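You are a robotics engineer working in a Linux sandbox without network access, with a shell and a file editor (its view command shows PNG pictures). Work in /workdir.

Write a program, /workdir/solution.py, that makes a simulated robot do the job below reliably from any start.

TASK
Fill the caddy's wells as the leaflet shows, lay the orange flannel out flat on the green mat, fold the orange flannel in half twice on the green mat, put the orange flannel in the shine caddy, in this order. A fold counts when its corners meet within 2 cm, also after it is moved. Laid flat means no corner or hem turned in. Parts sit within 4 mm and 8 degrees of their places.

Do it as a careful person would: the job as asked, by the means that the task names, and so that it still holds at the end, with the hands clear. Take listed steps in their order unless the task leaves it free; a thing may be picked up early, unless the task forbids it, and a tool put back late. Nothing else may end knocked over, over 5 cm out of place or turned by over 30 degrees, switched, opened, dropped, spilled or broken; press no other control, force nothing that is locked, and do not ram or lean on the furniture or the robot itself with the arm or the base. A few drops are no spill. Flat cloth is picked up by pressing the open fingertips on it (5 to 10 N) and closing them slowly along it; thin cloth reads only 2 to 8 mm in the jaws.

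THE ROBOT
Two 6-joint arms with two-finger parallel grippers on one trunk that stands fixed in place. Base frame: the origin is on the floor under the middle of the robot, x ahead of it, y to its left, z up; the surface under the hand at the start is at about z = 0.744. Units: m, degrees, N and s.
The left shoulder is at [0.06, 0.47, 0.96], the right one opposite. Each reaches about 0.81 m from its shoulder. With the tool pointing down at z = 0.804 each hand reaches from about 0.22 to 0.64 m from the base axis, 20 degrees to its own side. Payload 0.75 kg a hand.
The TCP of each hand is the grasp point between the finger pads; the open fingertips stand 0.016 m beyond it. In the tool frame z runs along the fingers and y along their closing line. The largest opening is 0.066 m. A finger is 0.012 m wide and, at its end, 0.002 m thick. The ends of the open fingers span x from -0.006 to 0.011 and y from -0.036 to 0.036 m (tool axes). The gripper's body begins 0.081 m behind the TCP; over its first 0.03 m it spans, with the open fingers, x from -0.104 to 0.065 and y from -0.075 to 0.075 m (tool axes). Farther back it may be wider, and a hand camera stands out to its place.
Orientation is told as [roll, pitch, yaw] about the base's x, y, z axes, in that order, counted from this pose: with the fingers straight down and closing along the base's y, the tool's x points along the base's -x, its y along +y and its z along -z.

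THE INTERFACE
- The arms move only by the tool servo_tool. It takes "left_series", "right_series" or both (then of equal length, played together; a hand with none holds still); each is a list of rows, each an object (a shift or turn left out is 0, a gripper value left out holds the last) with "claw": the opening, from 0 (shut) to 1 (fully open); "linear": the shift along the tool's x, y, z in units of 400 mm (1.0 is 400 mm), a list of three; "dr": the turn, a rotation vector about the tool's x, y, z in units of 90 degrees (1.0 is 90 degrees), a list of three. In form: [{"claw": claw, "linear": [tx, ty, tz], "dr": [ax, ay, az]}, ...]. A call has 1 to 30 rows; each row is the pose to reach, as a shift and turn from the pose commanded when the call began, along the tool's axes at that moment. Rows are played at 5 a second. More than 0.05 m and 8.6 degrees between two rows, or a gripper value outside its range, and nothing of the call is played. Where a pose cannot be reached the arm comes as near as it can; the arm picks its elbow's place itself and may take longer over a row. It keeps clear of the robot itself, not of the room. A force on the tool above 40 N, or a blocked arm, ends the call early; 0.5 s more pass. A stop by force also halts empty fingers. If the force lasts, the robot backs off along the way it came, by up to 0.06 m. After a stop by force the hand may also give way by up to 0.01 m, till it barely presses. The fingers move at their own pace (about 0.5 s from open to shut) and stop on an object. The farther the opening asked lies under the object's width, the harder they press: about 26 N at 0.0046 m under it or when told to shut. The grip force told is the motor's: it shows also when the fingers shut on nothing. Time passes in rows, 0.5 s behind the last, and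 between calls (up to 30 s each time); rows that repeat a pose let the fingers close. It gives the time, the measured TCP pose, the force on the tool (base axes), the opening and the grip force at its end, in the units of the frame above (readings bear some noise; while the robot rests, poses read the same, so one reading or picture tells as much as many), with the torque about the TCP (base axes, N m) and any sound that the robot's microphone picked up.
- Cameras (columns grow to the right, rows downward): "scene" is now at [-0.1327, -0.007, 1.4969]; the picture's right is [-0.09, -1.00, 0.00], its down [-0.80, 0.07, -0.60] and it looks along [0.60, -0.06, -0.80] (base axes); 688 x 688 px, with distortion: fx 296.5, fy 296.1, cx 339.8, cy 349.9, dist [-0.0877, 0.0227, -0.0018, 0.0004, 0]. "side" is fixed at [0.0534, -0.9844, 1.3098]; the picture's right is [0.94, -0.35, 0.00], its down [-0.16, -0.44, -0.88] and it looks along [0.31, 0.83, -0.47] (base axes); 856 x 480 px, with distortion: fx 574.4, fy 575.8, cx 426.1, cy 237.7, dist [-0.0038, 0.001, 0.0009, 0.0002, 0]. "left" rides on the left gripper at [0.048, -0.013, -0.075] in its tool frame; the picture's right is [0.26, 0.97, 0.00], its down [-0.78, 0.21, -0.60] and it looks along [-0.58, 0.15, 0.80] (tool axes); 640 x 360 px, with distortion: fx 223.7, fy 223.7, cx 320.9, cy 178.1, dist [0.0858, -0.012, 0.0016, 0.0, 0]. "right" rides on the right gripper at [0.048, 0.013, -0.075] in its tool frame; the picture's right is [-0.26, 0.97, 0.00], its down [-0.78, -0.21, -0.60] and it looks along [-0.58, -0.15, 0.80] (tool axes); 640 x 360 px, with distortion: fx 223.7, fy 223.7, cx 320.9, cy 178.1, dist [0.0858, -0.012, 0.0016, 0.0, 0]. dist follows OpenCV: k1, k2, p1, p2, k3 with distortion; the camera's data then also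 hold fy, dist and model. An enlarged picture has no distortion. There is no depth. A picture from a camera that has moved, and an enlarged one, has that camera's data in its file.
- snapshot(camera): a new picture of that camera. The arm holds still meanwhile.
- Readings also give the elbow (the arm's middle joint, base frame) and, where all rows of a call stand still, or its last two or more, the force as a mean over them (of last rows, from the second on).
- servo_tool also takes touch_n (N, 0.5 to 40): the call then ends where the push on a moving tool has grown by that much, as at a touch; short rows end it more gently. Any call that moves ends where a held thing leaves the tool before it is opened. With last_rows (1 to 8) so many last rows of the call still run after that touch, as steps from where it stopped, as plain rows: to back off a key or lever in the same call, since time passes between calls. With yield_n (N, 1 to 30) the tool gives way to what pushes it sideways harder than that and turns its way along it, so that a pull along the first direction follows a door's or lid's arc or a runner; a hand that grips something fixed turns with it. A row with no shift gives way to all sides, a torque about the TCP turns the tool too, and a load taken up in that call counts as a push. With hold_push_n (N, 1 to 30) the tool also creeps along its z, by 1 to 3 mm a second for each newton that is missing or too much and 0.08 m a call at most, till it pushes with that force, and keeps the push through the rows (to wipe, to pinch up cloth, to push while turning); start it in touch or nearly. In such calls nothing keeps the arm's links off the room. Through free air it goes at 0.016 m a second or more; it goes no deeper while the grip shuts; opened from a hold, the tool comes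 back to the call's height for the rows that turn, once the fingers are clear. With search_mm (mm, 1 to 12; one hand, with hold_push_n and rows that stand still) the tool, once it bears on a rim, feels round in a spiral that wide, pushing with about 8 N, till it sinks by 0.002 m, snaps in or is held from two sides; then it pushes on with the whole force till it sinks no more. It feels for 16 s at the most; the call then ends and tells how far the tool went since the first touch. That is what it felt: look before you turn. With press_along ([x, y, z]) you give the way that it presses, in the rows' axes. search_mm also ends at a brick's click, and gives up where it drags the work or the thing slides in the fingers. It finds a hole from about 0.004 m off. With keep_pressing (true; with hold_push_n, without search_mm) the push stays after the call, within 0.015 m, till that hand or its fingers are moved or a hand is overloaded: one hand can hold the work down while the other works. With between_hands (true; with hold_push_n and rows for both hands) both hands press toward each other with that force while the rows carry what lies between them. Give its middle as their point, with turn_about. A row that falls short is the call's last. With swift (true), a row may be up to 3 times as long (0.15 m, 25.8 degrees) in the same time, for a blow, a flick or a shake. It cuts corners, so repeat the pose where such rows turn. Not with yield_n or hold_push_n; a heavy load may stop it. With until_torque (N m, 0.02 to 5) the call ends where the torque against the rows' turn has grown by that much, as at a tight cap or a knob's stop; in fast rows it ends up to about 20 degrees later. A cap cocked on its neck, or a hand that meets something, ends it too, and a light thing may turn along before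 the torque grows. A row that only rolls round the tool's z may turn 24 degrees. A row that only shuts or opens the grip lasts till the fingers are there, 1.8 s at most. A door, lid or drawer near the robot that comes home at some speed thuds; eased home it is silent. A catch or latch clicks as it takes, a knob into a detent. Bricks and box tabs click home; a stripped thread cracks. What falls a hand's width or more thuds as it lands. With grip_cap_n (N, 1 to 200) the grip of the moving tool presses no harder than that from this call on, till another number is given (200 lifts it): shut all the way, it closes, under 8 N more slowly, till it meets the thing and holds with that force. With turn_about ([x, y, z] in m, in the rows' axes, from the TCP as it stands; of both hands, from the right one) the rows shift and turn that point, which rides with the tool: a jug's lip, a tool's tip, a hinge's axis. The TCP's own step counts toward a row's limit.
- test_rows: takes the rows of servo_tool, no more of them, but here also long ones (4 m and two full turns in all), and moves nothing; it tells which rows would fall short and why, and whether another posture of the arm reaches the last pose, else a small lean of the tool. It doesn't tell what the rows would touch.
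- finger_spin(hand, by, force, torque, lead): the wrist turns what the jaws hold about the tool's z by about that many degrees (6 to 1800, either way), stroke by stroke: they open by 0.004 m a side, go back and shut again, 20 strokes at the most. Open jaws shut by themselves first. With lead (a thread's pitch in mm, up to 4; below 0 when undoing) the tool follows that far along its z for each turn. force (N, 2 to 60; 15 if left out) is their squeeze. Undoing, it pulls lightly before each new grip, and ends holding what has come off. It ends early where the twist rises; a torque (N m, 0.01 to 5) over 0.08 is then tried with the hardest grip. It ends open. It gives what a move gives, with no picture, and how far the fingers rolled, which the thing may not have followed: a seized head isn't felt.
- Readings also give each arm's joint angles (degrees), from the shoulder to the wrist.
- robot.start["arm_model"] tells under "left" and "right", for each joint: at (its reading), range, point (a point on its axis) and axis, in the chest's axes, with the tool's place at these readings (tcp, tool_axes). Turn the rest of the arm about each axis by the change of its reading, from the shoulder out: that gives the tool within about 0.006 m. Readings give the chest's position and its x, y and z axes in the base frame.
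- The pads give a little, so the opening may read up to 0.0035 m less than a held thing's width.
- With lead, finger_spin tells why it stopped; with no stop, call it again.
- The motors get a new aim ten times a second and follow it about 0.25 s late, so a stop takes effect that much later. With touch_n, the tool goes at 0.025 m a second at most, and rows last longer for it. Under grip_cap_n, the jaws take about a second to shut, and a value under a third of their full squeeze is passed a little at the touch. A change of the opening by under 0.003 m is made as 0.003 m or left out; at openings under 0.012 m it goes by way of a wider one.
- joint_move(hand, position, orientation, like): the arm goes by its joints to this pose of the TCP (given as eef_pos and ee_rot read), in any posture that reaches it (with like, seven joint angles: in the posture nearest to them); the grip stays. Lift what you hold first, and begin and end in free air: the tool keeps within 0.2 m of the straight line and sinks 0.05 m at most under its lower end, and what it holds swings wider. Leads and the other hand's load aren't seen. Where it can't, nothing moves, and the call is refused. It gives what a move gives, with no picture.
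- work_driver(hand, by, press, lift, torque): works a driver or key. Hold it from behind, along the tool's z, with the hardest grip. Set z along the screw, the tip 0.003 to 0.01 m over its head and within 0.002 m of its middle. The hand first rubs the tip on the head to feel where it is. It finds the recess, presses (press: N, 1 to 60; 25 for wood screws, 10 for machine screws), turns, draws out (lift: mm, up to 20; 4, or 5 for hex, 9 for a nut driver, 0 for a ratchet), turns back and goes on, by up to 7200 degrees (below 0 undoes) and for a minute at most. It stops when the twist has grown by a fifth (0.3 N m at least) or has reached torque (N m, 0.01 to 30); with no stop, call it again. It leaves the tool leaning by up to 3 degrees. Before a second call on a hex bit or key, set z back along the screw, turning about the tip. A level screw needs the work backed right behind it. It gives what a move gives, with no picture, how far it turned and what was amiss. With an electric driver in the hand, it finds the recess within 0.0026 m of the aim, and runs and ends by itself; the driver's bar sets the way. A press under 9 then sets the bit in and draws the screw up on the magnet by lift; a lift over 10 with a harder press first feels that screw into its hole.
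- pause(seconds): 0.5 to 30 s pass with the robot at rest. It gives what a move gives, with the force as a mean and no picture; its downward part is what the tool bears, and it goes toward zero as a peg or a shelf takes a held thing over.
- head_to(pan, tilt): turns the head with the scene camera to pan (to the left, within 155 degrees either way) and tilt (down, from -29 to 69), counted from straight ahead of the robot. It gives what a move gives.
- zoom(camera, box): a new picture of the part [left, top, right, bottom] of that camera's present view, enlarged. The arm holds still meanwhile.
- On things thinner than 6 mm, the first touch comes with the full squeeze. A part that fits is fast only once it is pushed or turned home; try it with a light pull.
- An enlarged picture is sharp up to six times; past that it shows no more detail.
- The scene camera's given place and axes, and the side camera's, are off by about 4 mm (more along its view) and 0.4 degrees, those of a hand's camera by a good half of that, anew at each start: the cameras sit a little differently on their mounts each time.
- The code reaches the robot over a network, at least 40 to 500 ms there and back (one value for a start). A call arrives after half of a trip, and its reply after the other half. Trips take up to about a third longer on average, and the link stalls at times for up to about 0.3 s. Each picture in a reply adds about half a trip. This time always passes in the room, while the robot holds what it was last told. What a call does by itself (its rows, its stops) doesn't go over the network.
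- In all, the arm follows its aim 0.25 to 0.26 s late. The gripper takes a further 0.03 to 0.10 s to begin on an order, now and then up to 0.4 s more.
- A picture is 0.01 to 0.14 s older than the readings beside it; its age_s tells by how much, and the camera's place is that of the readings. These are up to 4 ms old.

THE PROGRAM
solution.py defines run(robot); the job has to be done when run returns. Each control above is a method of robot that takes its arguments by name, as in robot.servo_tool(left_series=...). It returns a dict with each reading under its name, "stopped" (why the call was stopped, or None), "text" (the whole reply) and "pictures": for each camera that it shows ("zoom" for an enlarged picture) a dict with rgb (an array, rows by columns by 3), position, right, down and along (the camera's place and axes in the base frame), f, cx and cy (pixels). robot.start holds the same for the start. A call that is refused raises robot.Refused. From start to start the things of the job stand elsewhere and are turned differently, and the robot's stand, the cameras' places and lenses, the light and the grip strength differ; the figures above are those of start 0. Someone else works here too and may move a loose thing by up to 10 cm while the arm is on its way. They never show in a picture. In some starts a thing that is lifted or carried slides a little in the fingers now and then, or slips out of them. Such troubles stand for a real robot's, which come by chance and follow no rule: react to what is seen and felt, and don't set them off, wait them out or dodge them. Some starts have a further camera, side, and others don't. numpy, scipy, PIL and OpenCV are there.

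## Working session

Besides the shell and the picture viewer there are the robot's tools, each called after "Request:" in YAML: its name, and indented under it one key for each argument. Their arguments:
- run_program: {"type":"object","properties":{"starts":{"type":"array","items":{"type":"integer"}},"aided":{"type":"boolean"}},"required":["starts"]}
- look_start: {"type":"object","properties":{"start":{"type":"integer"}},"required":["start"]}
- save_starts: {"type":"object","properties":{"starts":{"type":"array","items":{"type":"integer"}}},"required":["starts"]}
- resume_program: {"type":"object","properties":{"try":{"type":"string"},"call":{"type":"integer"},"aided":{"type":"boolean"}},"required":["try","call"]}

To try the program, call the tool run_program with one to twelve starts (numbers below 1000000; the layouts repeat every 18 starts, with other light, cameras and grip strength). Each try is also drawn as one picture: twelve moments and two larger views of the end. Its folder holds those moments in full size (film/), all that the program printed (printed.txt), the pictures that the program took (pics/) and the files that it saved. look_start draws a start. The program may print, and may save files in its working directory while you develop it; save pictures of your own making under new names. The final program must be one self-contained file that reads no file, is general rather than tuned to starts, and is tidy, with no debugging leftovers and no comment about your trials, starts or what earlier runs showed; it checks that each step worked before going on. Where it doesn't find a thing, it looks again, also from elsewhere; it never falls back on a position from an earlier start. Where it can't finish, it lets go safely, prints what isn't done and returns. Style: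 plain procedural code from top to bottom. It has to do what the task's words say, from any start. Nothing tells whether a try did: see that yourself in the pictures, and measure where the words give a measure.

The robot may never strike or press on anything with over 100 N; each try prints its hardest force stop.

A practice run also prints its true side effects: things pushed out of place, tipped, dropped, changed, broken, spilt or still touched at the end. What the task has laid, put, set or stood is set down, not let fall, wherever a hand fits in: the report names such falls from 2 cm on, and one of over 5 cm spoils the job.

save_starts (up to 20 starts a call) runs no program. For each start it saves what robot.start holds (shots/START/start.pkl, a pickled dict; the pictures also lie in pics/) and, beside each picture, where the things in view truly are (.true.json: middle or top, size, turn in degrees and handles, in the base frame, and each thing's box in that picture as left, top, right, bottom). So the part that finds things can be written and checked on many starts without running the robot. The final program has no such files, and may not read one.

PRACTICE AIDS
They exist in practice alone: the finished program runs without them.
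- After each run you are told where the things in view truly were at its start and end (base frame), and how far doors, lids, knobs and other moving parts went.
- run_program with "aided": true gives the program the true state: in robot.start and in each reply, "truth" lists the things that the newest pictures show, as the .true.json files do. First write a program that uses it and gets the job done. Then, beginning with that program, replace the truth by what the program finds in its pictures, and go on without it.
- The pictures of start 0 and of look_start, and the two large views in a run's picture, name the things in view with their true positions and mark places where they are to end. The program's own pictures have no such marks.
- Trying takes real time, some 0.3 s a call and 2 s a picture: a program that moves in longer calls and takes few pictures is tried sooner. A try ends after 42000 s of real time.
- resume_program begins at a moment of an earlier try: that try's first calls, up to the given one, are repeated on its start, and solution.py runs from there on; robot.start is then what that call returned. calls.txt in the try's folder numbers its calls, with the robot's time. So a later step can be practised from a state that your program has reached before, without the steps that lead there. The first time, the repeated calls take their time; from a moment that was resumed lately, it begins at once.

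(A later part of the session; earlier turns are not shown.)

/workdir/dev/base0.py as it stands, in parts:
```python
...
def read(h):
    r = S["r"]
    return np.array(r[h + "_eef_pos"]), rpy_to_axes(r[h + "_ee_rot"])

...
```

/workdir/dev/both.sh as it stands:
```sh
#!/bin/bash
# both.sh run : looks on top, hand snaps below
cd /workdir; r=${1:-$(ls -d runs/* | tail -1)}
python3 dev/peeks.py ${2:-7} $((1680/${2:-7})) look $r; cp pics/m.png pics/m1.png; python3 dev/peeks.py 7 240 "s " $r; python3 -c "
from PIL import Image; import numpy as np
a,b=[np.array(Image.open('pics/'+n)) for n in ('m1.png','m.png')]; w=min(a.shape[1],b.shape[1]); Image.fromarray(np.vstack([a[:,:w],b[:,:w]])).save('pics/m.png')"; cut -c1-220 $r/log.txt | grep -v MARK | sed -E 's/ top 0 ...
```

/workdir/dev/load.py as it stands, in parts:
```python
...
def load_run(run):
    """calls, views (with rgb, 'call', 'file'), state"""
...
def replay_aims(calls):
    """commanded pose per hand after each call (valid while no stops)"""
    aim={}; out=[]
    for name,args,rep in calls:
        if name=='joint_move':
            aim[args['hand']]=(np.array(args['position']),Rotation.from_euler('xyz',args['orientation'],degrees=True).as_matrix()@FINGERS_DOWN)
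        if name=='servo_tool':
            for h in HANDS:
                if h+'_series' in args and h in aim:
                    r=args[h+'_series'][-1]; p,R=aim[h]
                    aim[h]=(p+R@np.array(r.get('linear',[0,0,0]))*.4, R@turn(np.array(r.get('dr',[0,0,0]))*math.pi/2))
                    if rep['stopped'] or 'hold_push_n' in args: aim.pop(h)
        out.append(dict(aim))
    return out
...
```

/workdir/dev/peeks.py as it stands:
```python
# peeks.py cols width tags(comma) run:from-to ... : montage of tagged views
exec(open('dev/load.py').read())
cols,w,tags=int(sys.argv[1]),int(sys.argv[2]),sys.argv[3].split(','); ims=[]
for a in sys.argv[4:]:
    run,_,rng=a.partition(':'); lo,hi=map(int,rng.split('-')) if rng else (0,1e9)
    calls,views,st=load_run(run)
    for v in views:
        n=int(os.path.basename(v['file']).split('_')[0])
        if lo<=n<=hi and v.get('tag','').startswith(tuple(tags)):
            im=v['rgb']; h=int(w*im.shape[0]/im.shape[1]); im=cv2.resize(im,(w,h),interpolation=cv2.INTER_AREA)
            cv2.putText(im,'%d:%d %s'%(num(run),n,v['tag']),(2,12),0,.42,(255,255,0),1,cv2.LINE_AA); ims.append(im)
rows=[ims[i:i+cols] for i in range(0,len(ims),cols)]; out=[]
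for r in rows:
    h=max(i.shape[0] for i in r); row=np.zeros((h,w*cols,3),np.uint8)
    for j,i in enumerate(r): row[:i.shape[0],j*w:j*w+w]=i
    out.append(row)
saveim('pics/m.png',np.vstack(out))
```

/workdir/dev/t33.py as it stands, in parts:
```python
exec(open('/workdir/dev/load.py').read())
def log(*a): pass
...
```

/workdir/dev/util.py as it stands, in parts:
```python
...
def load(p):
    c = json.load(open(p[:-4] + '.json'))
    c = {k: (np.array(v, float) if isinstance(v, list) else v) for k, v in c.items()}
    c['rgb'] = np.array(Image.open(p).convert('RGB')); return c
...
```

```bash
cd /workdir; r=$(ls -d runs/* | tail -1); dev/both.sh $r 7 | sed -E 's/([0-9]\.[0-9]{4})[0-9]+/\1/g; s/  +/ /g'
```

```text
388 t678 RESTORED 678.6
390 t678 CLOTH look area 1.035 sides [272. 273. 277. 273.] gaps [1. 3. 1. 0.] 0.98 [[0.233, 0.078, 0.747], [0.505, 0.074, 0.746], [0.502, -0.201, 0.747], [0.227, -0.193, 0.745]]
390 t678 PAIRS [271. 272. 275. 275. 385. 388.]
395 t690 push left [0.3699 0.0529 0.7484] miss [ 1.7 -3.2 4.4] lean 14 Fz 8.7 w 0.0452 0.4
395 t690 push right [ 0.3704 -0.1673 0.749 ] miss [4.2 2.9 5. ] lean 14 Fz 8.5 w 0.0449 0.7
397 t700 shut left [0.3706 0.0507 0.7482] miss [ 2.3 -5.1 4.2] lean 14 Fz 7.8 w 0.0026 6.2
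397 t700 shut right [ 0.3718 -0.1665 0.7487] miss [5.5 3.6 4.7] lean 14 Fz 8.9 w 0.0087 32.8
400 t703 up left [0.3691 0.0537 0.7766] miss [ 0.9 -2.5 2.6] lean 14 Fz -5.1 w 0.0024 5.8
401 t703 up right [ 0.3711 -0.1687 0.7775] miss [4.9 1.5 3.5] lean 14 Fz -4.9 w 0.0087 32.6
404 t708 CLOTH hang 0.1 [[0.568, 0.086, 0.777], [0.592, 0.07, 0.78], [0.564, -0.198, 0.791], [0.556, -0.185, 0.77]]
405 t713 laid left [0.3287 0.066 0.757 ] miss [-0.8 0.9 1. ] lean 33 Fz -5.8 w 0.0024 6.1
405 t713 laid right [ 0.3296 -0.1631 0.7546] miss [-0.9 -1.6 -1.4] lean 33 Fz 3.7 w 0.0087 32.7
406 t713 CLOTH laid 0.5 [[0.456, 0.085, 0.748], [0.46, 0.077, 0.75], [0.444, -0.199, 0.749], [0.455, -0.188, 0.748]]
411 t729 CLOTH look fold1 area 0.527 sides [283. 135. 281. 136.] gaps [2. 5. 2. 7.] 0.52 [[0.455, 0.084, 0.749], [0.46, 0.077, 0.75], [0.444, -0.199, 0.749], [0.455, -0.188, 0.748]]
411 t729 PAIRS [ 9. 16. 265. 272. 276. 283.]
417 t740 push right [ 0.3645 -0.0511 0.7484] miss [ 0.1 -1.2 4.4] lean 0 Fz 9.1 w 0.0452 0.4
419 t749 shut right [ 0.3655 -0.0498 0.7484] miss [1. 0. 4.4] lean 0 Fz 8.8 w 0.0024 6.9
421 t751 up right [ 0.3656 -0.0491 0.7804] miss [1.2 0.7 1.4] lean 0 Fz -4.7 w 0.0024 6.7
429 t762 push right [ 0.4413 -0.0495 0.7486] miss [2.4 2.5 4.6] lean 0 Fz 9.5 w 0.0447 0.1
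431 t767 shut right [ 0.441 -0.0486 0.7485] miss [2. 3.4 4.5] lean 0 Fz 8.8 w 0.0034 32.9
433 t769 up right [ 0.4377 -0.0524 0.7574] miss [-1. -0.2 -1.6] lean 0 Fz -6.0 w 0.0032 32.9
439 t780 push left [ 0.3404 -0.0502 0.7505] miss [-0.7 -1. 1.5] lean 32 Fz 3.2 w 0.0394 0.0
441 t790 up left [ 0.3414 -0.0523 0.7504] miss [ 0.3 -2.9 1.4] lean 32 Fz 3.3 w 0.0032 33.4
444 t796 CLOTH hang 0.1 [[0.571, -0.098, 0.785], [0.598, -0.101, 0.811], [0.547, -0.088, 0.791], [0.549, -0.088, 0.793]]
445 t799 laid left [0.4395 0.03 0.8233] miss [111.2 1.3 68. ] lean 44 Fz 3.2 w 0.0031 32.8
445 t799 laid right [ 0.4424 -0.0673 0.8245] miss [0. 0. 0.] lean 36 Fz -3.0 w 0.0032 33.1
446 t799 CLOTH laid 0.17 [[0.506, -0.099, 0.747], [0.5, -0.097, 0.75], [0.482, -0.09, 0.747], [0.492, -0.088, 0.745]]
452 t815 CLOTH look fold2 area 0.293 sides [144. 154. 139. 147.] gaps [9. 4. 7. 1.] 0.28 [[0.507, -0.098, 0.747], [0.5, -0.097, 0.752], [0.483, -0.09, 0.747], [0.492, -0.088, 0.745]]
452 t815 PAIRS [ 9. 9. 14. 18. 19. 25.]
```

View /workdir/pics/m.png

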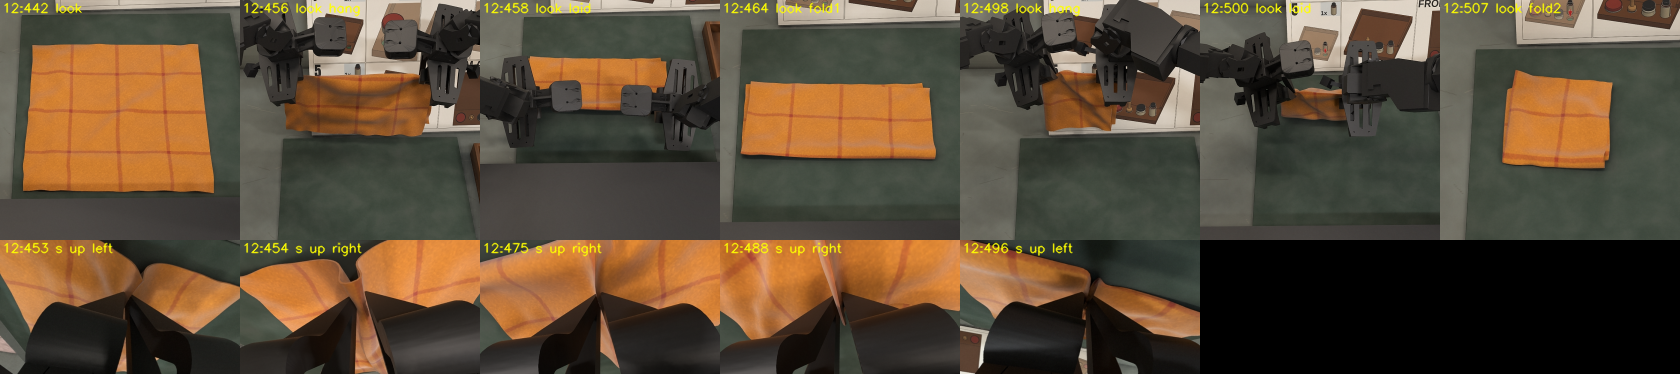

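```bash
cd /workdir && python3 - <<'E'
exec(open('dev/load.py').read())
calls,views,st=load_run('runs/035_start12')
for i,(n,a,r) in enumerate(calls):
    if n=='servo_tool' and ('short' in r['text'] or 'reach' in r['text'] or 388+i+1 in (443,445)): print(388+i+1, r['text'][:700].replace('\n',' | ')); print()
E
```

```text
443 clock: 796.0 | left_eef_pos: [0.5546, 0.0168, 0.9127] | left_ee_rot: [33.6, -29.7, -98.8] | left_wrist_force: [-11.2, 8.4, 0.4] | left_ft_torque: [-0.07, -0.05, 0.1] | left_grip_width: 0.0031 | left_finger_force: 33.1 | left_joint angles: [41.7, 42.2, 0.0, 64.3, 5.3, 30.0, -51.6] | left_elbow: [0.2429, 0.3071, 1.1422] | right_eef_pos: [0.553, -0.0801, 0.9138] | right_ee_rot: [29.1, -0.9, -87.0] | right_wrist_force: [-11.2, -11.0, 0.4] | right_ft_torque: [0.04, 0.02, 0.17] | right_grip_width: 0.0032 | right_finger_force: 32.7 | right_joint angles: [44.4, 45.8, 0.0, 51.6, -22.0, 62.3, 138.0] | right_elbow: [0.2431, -0.2909, 1.127] | left joints allow a turn about the tool's z of: [120.0, -230.0] | right joints allow a turn about

445 clock: 799.2 | left_eef_pos: [0.4323, 0.0191, 0.8364] | left_ee_rot: [26.9, -30.5, -98.4] | left_wrist_force: [1.4, -2.7, 3.2] | left_ft_torque: [0.01, 0.08, 0.04] | left_grip_width: 0.0031 | left_finger_force: 32.8 | left_joint angles: [49.6, 34.6, 0.0, 92.9, 11.0, 13.0, -51.3] | left_elbow: [0.202, 0.3031, 1.1731] | right_eef_pos: [0.4371, -0.0819, 0.8355] | right_ee_rot: [35.3, 2.6, -84.2] | right_wrist_force: [9.5, 9.1, -3.0] | right_ft_torque: [-0.46, 0.02, 0.56] | right_grip_width: 0.0032 | right_finger_force: 33.1 | right_joint angles: [54.5, 33.1, 0.0, 93.9, -45.4, 35.1, 173.3] | right_elbow: [0.184, -0.2961, 1.1791] | right hand out of reach, approached as far as the arm can: row 10 (row 10: joint 6 at its end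 (1 is
```

```bash
cd /workdir && ls dev && wc -l dev/[1-9][0-9]_*.py dev/dbg.py
```

```text
10_core.py
20_survey.py
25_hands.py
30_parts.py
35_flannel.py
40_cloth.py
50_flatten.py
60_fold.py
__pycache__
_cache.py
_state.py
_v.py
base0.py
both.sh
build.sh
cache.py
calls.py
cl.sh
corners.py
crops.py
dbg.py
e1.py
e10.py
e11.py
e12.py
e13.py
e14.py
e15.py
e16.py
e17.py
e18.py
e19.py
e2.py
e20.py
e21.py
e22.py
e3.py
e4.py
e5.py
e6.py
e7.py
e8.py
e9.py
ex.py
lg.sh
load.py
mont.py
obs1.pkl
old_cloth.py
old_flatten.py
old_fold.py
old_parts.py
old_parts2.py
peeks.py
resume.py
seq.py
shape.py
sim.py
t1.py
t10.py
t11.py
t12.py
t13.py
t14.py
t15.py
t16.py
t17.py
t18.py
t19.py
t2.py
t20.py
t21.py
t22.py
t23.py
t24.py
t25.py
t26.py
t27.py
t28.py
t29.py
t3.py
t30.py
t31.py
t32.py
t33.py
t4.py
t5.py
t6.py
t7.py
t8.py
t9.py
tips.py
util.py
  438 dev/10_core.py
  368 dev/20_survey.py
  122 dev/25_hands.py
  434 dev/30_parts.py
  127 dev/35_flannel.py
   74 dev/40_cloth.py
  211 dev/50_flatten.py
   75 dev/60_fold.py
   93 dev/dbg.py
 1942 total
```

```bash
cd /workdir && cat dev/1*_*.py
```

```text
"""Fills the shine caddy, lays the flannel flat, folds it twice and puts it in the caddy."""
import itertools
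import math

import cv2
import numpy as np
from scipy.ndimage import gaussian_filter1d, maximum_filter1d
from scipy.optimize import least_squares
from scipy.spatial.transform import Rotation

# ---------------------------------------------------------------- the robot

HANDS = ("left", "right")
SIDE = {"left": 1.0, "right": -1.0}
SHOULDER = {hand: np.array([0.06, 0.47 * SIDE[hand], 0.96]) for hand in HANDS}
UPPER_ARM, FOREARM, WRIST_TO_TCP = 0.3058, 0.300, 0.1997
TIP = 0.016  # the fingertips beyond the TCP
FULL_OPENING = 0.066
JOINT_LOW = np.radians([-170, -85, 14, -150, 12, -165])
JOINT_HIGH = np.radians([170, 79.5, 160, 150, 120, 165])
JOINT_FRICTION = np.array([0.0031, 0.0139, 0.0120, 0.0032, 0.0041, 0.0071])  # rad of command lost to friction
JOINT_SOFTNESS = np.array([0.0, 0.029, 0.030, 0.045, 0.045, 0.056])  # rad of sag per unit of gravity load
PLATFORM_X, PLATFORM_Z = 0.18, 0.83  # front edge and top of the robot's stand
UP = np.array([0.0, 0.0, 1.0])
FINGERS_DOWN = np.diag([-1.0, 1.0, -1.0])

# What the program knows: the robot, its last readings, its calibration and the places of things.
state = {}


class Trouble(Exception):
    """A step could not be done."""


# ---------------------------------------------------------------- geometry

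def unit(v):
    return v / max(np.linalg.norm(v), 1e-12)


def turn(vector):
    return Rotation.from_rotvec(vector).as_matrix()


def turn_between(start, end):
    """The rotation vector, in base axes, that takes one set of axes to another."""
    return Rotation.from_matrix(end @ start.T).as_rotvec()


def at_height(point, z):
    return np.array([point[0], point[1], z])


def heading(angle):
    return np.array([math.cos(angle), math.sin(angle), 0.0])


def bearing(vector):
    return math.atan2(vector[1], vector[0])


def wrapped(angle, period=2 * math.pi):
    return (angle + period / 2) % period - period / 2


def from_frame(frame, points):
    """Base coordinates of points given in a level frame (x, y, yaw)."""
    return np.asarray(points, float) @ turn(UP * frame[2]).T + [frame[0], frame[1], 0.0]


def to_frame(frame, points):
    return (np.asarray(points, float) - [frame[0], frame[1], 0.0]) @ turn(UP * frame[2])


# ---------------------------------------------------------------- kinematics

def joints_of(hand, position, axes):
    """The six joint angles that give a TCP pose, with the elbow up."""
    reach = position - WRIST_TO_TCP * axes[:, 2] - SHOULDER[hand]
    out, length = unit(at_height(reach, 0.0)), np.linalg.norm(reach)
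    across = np.array([-out[1], out[0], 0.0])
    cosine = (UPPER_ARM ** 2 + length ** 2 - FOREARM ** 2) / (2 * UPPER_ARM * length)
    rise = math.atan2(reach[2], reach @ out) + math.acos(min(cosine, 1.0))
    forearm = unit(reach - UPPER_ARM * (math.cos(rise) * out + math.sin(rise) * UP))
    hinge = unit(np.cross(forearm, axes[:, 2]))
    return np.array([
        bearing(out), math.pi / 2 - rise, rise - math.atan2(forearm[2], forearm @ out),
        math.atan2(np.cross(across, hinge) @ forearm, across @ hinge),
        math.acos(np.clip(forearm @ axes[:, 2], -1, 1)),
        math.atan2(np.cross(hinge, axes[:, 1]) @ axes[:, 2], hinge @ axes[:, 1])])


def arm_shape(hand, q):
    """Elbow, wrist, wrist hinge axis and tool axes for six joint angles."""
    out = heading(q[0])
    across = np.array([-out[1], out[0], 0.0])
    elbow = SHOULDER[hand] + UPPER_ARM * (math.sin(q[1]) * out + math.cos(q[1]) * UP)
    forearm = math.sin(q[1] + q[2]) * out + math.cos(q[1] + q[2]) * UP
    hinge = math.cos(q[3]) * across + math.sin(q[3]) * np.cross(forearm, across)
    z = math.cos(q[4]) * forearm + math.sin(q[4]) * np.cross(hinge, forearm)
    y = math.cos(q[5]) * hinge + math.sin(q[5]) * np.cross(z, hinge)
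    return elbow, elbow + FOREARM * forearm, hinge, np.array([np.cross(y, z), y, z]).T


def pose_of(hand, q):
    _, wrist, _, axes = arm_shape(hand, q)
    return wrist + WRIST_TO_TCP * axes[:, 2], axes


def gravity_load(hand, q):
    """The pull of the arm's weight on each joint, as a lever length."""
    elbow, wrist, hinge, axes = arm_shape(hand, q)
    tcp = wrist + WRIST_TO_TCP * axes[:, 2]
    out, shoulder = heading(q[0]), SHOULDER[hand]
    hand_moment = np.cross(tcp - wrist - 0.04 * axes[:, 0], -UP)
    return np.array([0.0, (elbow + tcp - 2 * shoulder) @ out, (0.7 * wrist + 0.3 * tcp - elbow) @ out,
                     hand_moment @ unit(wrist - elbow), hand_moment @ hinge, hand_moment @ axes[:, 2]])


def joint_error(hand, q, errors):
    """How far the joints truly stand beyond their readings."""
    load = gravity_load(hand, q)
    return errors[:6] + errors[6:12] * load + errors[12:18] * np.tanh(load / 0.01)


def true_pose(hand, q, errors):
    position, axes = pose_of(hand, q + joint_error(hand, q, errors))
    return position + errors[18:21] + axes @ errors[21:24], axes


def readings_for(hand, position, axes):
    """The joint readings at which the tool truly has this pose."""
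    errors = state["errors"][hand]
    q = joints_of(hand, position - errors[18:21] - axes @ errors[21:24], axes)
    return q - joint_error(hand, q - errors[:6], errors)


def within_reach(hand, position, axes):
    q = readings_for(hand, position, axes)
    return bool(np.all(q > JOINT_LOW) and np.all(q < JOINT_HIGH))


def tool_axes(facing, lean=np.zeros(3)):
    """Fingers down with the camera looking along a bearing, then the tips swung toward lean (rad)."""
    return turn(np.cross(lean, UP)) @ turn(UP * facing) @ FINGERS_DOWN


def attitude(axes):
    """The facing and the lean of these tool axes."""
    lean = math.acos(min(-axes[2, 2], 1.0)) * unit(at_height(axes[:, 2], 0.0))
    return bearing(turn(np.cross(UP, lean)) @ -axes[:, 0]), lean


def outward(hand, position):
    return unit(at_height(position - SHOULDER[hand], 0.0))


# ---------------------------------------------------------------- moving

def command(name, **arguments):
    reply = getattr(state["robot"], name)(**arguments)
    if "left_eef_pos" in reply:
        state["readings"] = reply
    return reply


def read_pose(hand):
    readings = state["readings"]
    axes = Rotation.from_euler("xyz", readings[hand + "_ee_rot"], degrees=True).as_matrix() @ FINGERS_DOWN
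    return np.array(readings[hand + "_eef_pos"]), axes


def read_joints(hand):
    return joints_of(hand, *read_pose(hand))


def hand_pose(hand):
    """Where the tool truly is."""
    return true_pose(hand, read_joints(hand), state["errors"][hand])


def opening(hand):
    return state["readings"][hand + "_grip_width"]


def motor_aim(hand, q, going):
    """The pose to command so that the soft joints, going this way, come to rest at readings q."""
    return pose_of(hand, q - JOINT_SOFTNESS * gravity_load(hand, q) + JOINT_FRICTION * going + state["trim"][hand])


def play(aims, claws=None, **options):
    """Plays lists of commanded poses, for one hand or both, in one call."""
    series = {}
    for hand, poses in aims.items():
        origin, frame = state["aim"][hand]
        rows = [{"linear": (frame.T @ (position - origin) / 0.4).tolist(),
                 "dr": (frame.T @ turn_between(frame, axes) / (math.pi / 2)).tolist()} for position, axes in poses]
        for row, claw in zip(rows, (claws or {}).get(hand, [])):
            row["claw"] = float(np.clip(claw, 0.0, 1.0))
        series[hand + "_series"] = rows
    reply = command("servo_tool", **series, **options)
    for hand, poses in aims.items():
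        state["aim"][hand] = poses[-1]
        if reply["stopped"] or hand + " hand out of reach" in reply["text"]:
            take_stock(hand)
    return reply


def take_stock(hand):
    """Takes the pose that the readings tell as the goal, after a call that ended at a place of its own."""
    state["goal"][hand] = hand_pose(hand)
    state["going"][hand] = np.zeros(6)
    state["aim"][hand] = motor_aim(hand, read_joints(hand), 0.0)


def blend(hand, start, end, share, swing):
    """A pose between two others: on the straight line, or swinging round the shoulder.

    The wrist rolls the way that its range allows, which is not always the shorter one."""
    first, last = start[0] - SHOULDER[hand], end[0] - SHOULDER[hand]
    angle = wrapped(bearing(last) - bearing(first))
    (facing, lean), (end_facing, end_lean) = attitude(start[1]), attitude(end[1])
    roll = wrapped(end_facing - bearing(last)) - wrapped(facing - bearing(first))
    swung, whole = turn(UP * angle * share * swing), turn(-UP * angle * swing)
    return (SHOULDER[hand] + swung @ (first + share * (whole @ last - first)),
            tool_axes(facing + share * (angle + roll), swung @ (lean + share * (whole @ end_lean - lean))))


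def follow(paths, step=0.03, swing=False, jaws=None, **options):
    """Takes the hands together through lists of true poses, at most step metres a row.

    With jaws, their opening changes evenly to that width on the way."""
    aims = {hand: [] for hand in paths}
    for leg in range(len(next(iter(paths.values())))):
        ends = {hand: (state["goal"][hand], path[leg]) for hand, path in paths.items()}
        count = 1
        for hand, (start, end) in ends.items():
            middle = blend(hand, start, end, 0.5, swing)
            for a, b in ((start, middle), (middle, end)):
                count = max(count, math.ceil(2 * np.linalg.norm(b[0] - a[0]) / step - 1e-6),
                            math.ceil(2 * np.linalg.norm(turn_between(a[1], b[1])) / 0.11))
        for hand, (start, end) in ends.items():
            last = readings_for(hand, *start)
            for row in range(1, count + 1):
                q = readings_for(hand, *blend(hand, start, end, row / count, swing))
                state["going"][hand] = np.clip(state["going"][hand] + (q - last) / 0.002, -1, 1)
                aims[hand].append(motor_aim(hand, q, state["going"][hand]))
                last = q
            state["goal"][hand] = end
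    aims = short_rows(aims)
    rows = len(next(iter(aims.values())))
    claws = {} if jaws is None else {hand: claw_ramp(hand, jaws, rows) for hand in aims}
    for first in range(0, rows, 30):
        reply = play({hand: poses[first:first + 30] for hand, poses in aims.items()},
                     {hand: ramp[first:first + 30] for hand, ramp in claws.items()}, **options)
        if reply["stopped"]:
            break
    return reply


def claw_ramp(hand, width, rows):
    return np.linspace(opening(hand), width, rows + 1)[1:] / FULL_OPENING


def short_rows(aims):
    """Splits the rows that would be too long to be played."""
    split = {hand: [] for hand in aims}
    for row in range(len(next(iter(aims.values())))):
        ends = {hand: (poses[row - 1] if row else state["aim"][hand], poses[row]) for hand, poses in aims.items()}
        count = math.ceil(max(max(np.linalg.norm(b[0] - a[0]) / 0.049, np.linalg.norm(turn_between(a[1], b[1])) / 0.147,
                                  1.0) for a, b in ends.values()))
        for hand, (start, end) in ends.items():
            split[hand] += [blend(hand, start, end, (k + 1) / count, False) for k in range(count)]
    return split


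def move(hand, position, axes=None, **options):
    return follow({hand: [(position, state["goal"][hand][1] if axes is None else axes)]}, **options)


def settle(hands, tolerance=0.001, tries=4):
    """Nudges the joints until the hands rest at their goals."""
    for _ in range(tries):
        aims = {}
        for hand in hands:
            if np.linalg.norm(hand_pose(hand)[0] - state["goal"][hand][0]) > tolerance:
                wanted = readings_for(hand, *state["goal"][hand])
                miss = wanted - read_joints(hand)
                miss[np.abs(miss) < 0.0006] = 0.0
                reverse = miss * state["going"][hand] < 0
                state["trim"][hand] = np.clip(state["trim"][hand] + np.where(reverse, 0.5, 1.0) * miss, -0.04, 0.04)
                state["going"][hand] = np.where(miss != 0, np.sign(miss) * np.where(reverse, 0.7, 1.0),
                                                state["going"][hand])
                aims[hand] = [motor_aim(hand, wanted, state["going"][hand])]
        if not aims:
            break
        play(short_rows(aims))


def set_jaws(widths, rows=1, **options):
    """Opens or closes the jaws of some hands to the given widths, over so many rows."""
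    claws = {hand: claw_ramp(hand, width, rows) for hand, width in widths.items()}
    return play({hand: [state["aim"][hand]] * rows for hand in widths}, claws, **options)


def reset_aim(hand):
    """Commands the present goal outright, so that the commanded pose is known again. Only in free air."""
    state["trim"][hand] = np.zeros(6)
    position, axes = motor_aim(hand, readings_for(hand, *state["goal"][hand]), state["going"][hand])
    angles = Rotation.from_matrix(axes @ FINGERS_DOWN).as_euler("xyz", degrees=True)
    try:
        command("joint_move", hand=hand, position=position.tolist(), orientation=angles.tolist(),
                like=state["readings"][hand + "_joint angles"])
        state["aim"][hand] = (position, axes)
    except state["robot"].Refused:
        take_stock(hand)


def park(hands):
    """Lifts the hands and swings them aside, out of the scene camera's view of the bench."""
    paths = {}
    for hand in hands:
        position, axes = state["goal"][hand]
        out = outward(hand, position)
        span = min((position - SHOULDER[hand]) @ out, 0.4)
        facing = math.radians(35) * SIDE[hand]
        rest = at_height(SHOULDER[hand] + 0.27 * heading(facing), 1.06)
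        if np.linalg.norm(position - rest) > 0.08:
            paths[hand] = [(at_height(SHOULDER[hand] + span * out, 1.0), tool_axes(bearing(out))),
                           (rest, tool_axes(facing))]
    if paths:
        follow(paths, step=0.04, swing=True)


# ---------------------------------------------------------------- cameras

def camera_axes(view):
    return np.array([view["right"], view["down"], view["along"]]).T


def placed(view, position, axes):
    return dict(view, position=position, right=axes[:, 0], down=axes[:, 1], along=axes[:, 2])


def project(view, points):
    local = (np.asarray(points, float) - view["position"]) @ camera_axes(view)
    depth = np.maximum(local[..., 2], 1e-3)
    x, y = np.clip(local[..., 0] / depth, -2, 2), np.clip(local[..., 1] / depth, -2, 2)
    k1, k2, p1, p2, k3 = view.get("dist", np.zeros(5))
    r2 = x * x + y * y
    scale = 1 + r2 * (k1 + r2 * (k2 + r2 * k3))
    u = x * scale + 2 * p1 * x * y + p2 * (r2 + 2 * x * x)
    v = y * scale + p1 * (r2 + 2 * y * y) + 2 * p2 * x * y
    return np.stack([view["f"] * u + view["cx"], view.get("fy", view["f"]) * v + view["cy"]], -1)


def sight_lines(view, pixels):
    matrix = np.array([[view["f"], 0, view["cx"]], [0, view.get("fy", view["f"]), view["cy"]], [0, 0, 1]])
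    flat = cv2.undistortPoints(np.array(pixels, float).reshape(-1, 1, 2), matrix,
                               np.array(view.get("dist", np.zeros(5)), float))[:, 0]
    return np.c_[flat, np.ones(len(flat))] @ camera_axes(view).T


def on_level(view, pixels, z):
    """Where the lines of sight through pixels meet a level plane."""
    lines = sight_lines(view, pixels)
    return view["position"] + lines * ((z - view["position"][2]) / lines[:, 2])[:, None]


def sample(image, pixels):
    """Values of a picture at pixels; zero outside it."""
    shape = pixels.shape[:-1]
    flat = pixels.reshape(-1, 2).astype(np.float32)
    grid = np.resize(flat, (-(-max(len(flat), 1) // 1024), 1024, 2))
    values = cv2.remap(image, grid, None, cv2.INTER_LINEAR)
    return values.reshape((-1,) + image.shape[2:])[:len(flat)].reshape(shape + image.shape[2:])


def level_grid(low, high, cell, z):
    xs, ys = np.meshgrid(np.arange(low[0], high[0], cell), np.arange(low[1], high[1], cell), indexing="ij")
    return np.stack([xs, ys, np.full_like(xs, z)], -1)


def corrected_scene(view, errors):
    return placed(view, view["position"] + errors[:3], turn(errors[3:6]) @ camera_axes(view))


def scene_view():
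    view = command("snapshot", camera="scene")["pictures"]["scene"]
    state["lens"] = view
    return corrected_scene(view, state["scene errors"])


def scene_zoom(points):
    """An enlarged picture from the scene camera that holds these points."""
    pixels = project(corrected_scene(state["lens"], state["scene errors"]), points)
    size = np.array(state["lens"]["rgb"].shape[1::-1], float)
    half = min(max(np.ptp(pixels, axis=0).max() / 2, size[0] / 12), size.min() / 2)
    middle = np.clip((pixels.min(0) + pixels.max(0)) / 2, half, size - half)
    view = command("zoom", camera="scene", box=np.r_[middle - half, middle + half].tolist())["pictures"]["zoom"]
    return corrected_scene(view, state["scene errors"])


def corrected_hand(view, errors):
    position, axes = true_pose(view["hand"], view["joints"], errors)
    mount, mount_axes = state["mount"][view["hand"]]
    mount, mount_axes = mount + errors[24:27], turn(errors[27:30]) @ mount_axes
    return dict(placed(view, position + axes @ mount, axes @ mount_axes), mount=(mount, mount_axes),
                tool=(position, axes))


def in_tool_frame(view):
    return placed(view, *view["mount"])


def hand_view(hand, box=None):
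    """A picture from a hand's camera, or an enlarged part of it."""
    if box is None:
        view = command("snapshot", camera=hand)["pictures"][hand]
    else:
        view = command("zoom", camera=hand, box=[float(v) for v in box])["pictures"]["zoom"]
    mount, mount_axes = state["mount"][hand]
    axes = Rotation.from_matrix(camera_axes(view) @ mount_axes.T).as_matrix()
    view = dict(view, hand=hand, opening=opening(hand), joints=joints_of(hand, view["position"] - axes @ mount, axes))
    return corrected_hand(view, state["errors"][hand])


def begin(robot):
    state.update(robot=robot, readings=robot.start, lens=robot.start["pictures"]["scene"], goal={}, going={}, aim={},
                 mount={}, errors={hand: np.zeros(30) for hand in HANDS}, trim={hand: np.zeros(6) for hand in HANDS})
    state["scene errors"] = np.zeros(6)
    for hand in HANDS:
        view, (position, axes) = robot.start["pictures"][hand], read_pose(hand)
        state["mount"][hand] = (axes.T @ (view["position"] - position),
                                Rotation.from_matrix(axes.T @ camera_axes(view)).as_matrix())
        take_stock(hand)
        reset_aim(hand)
```

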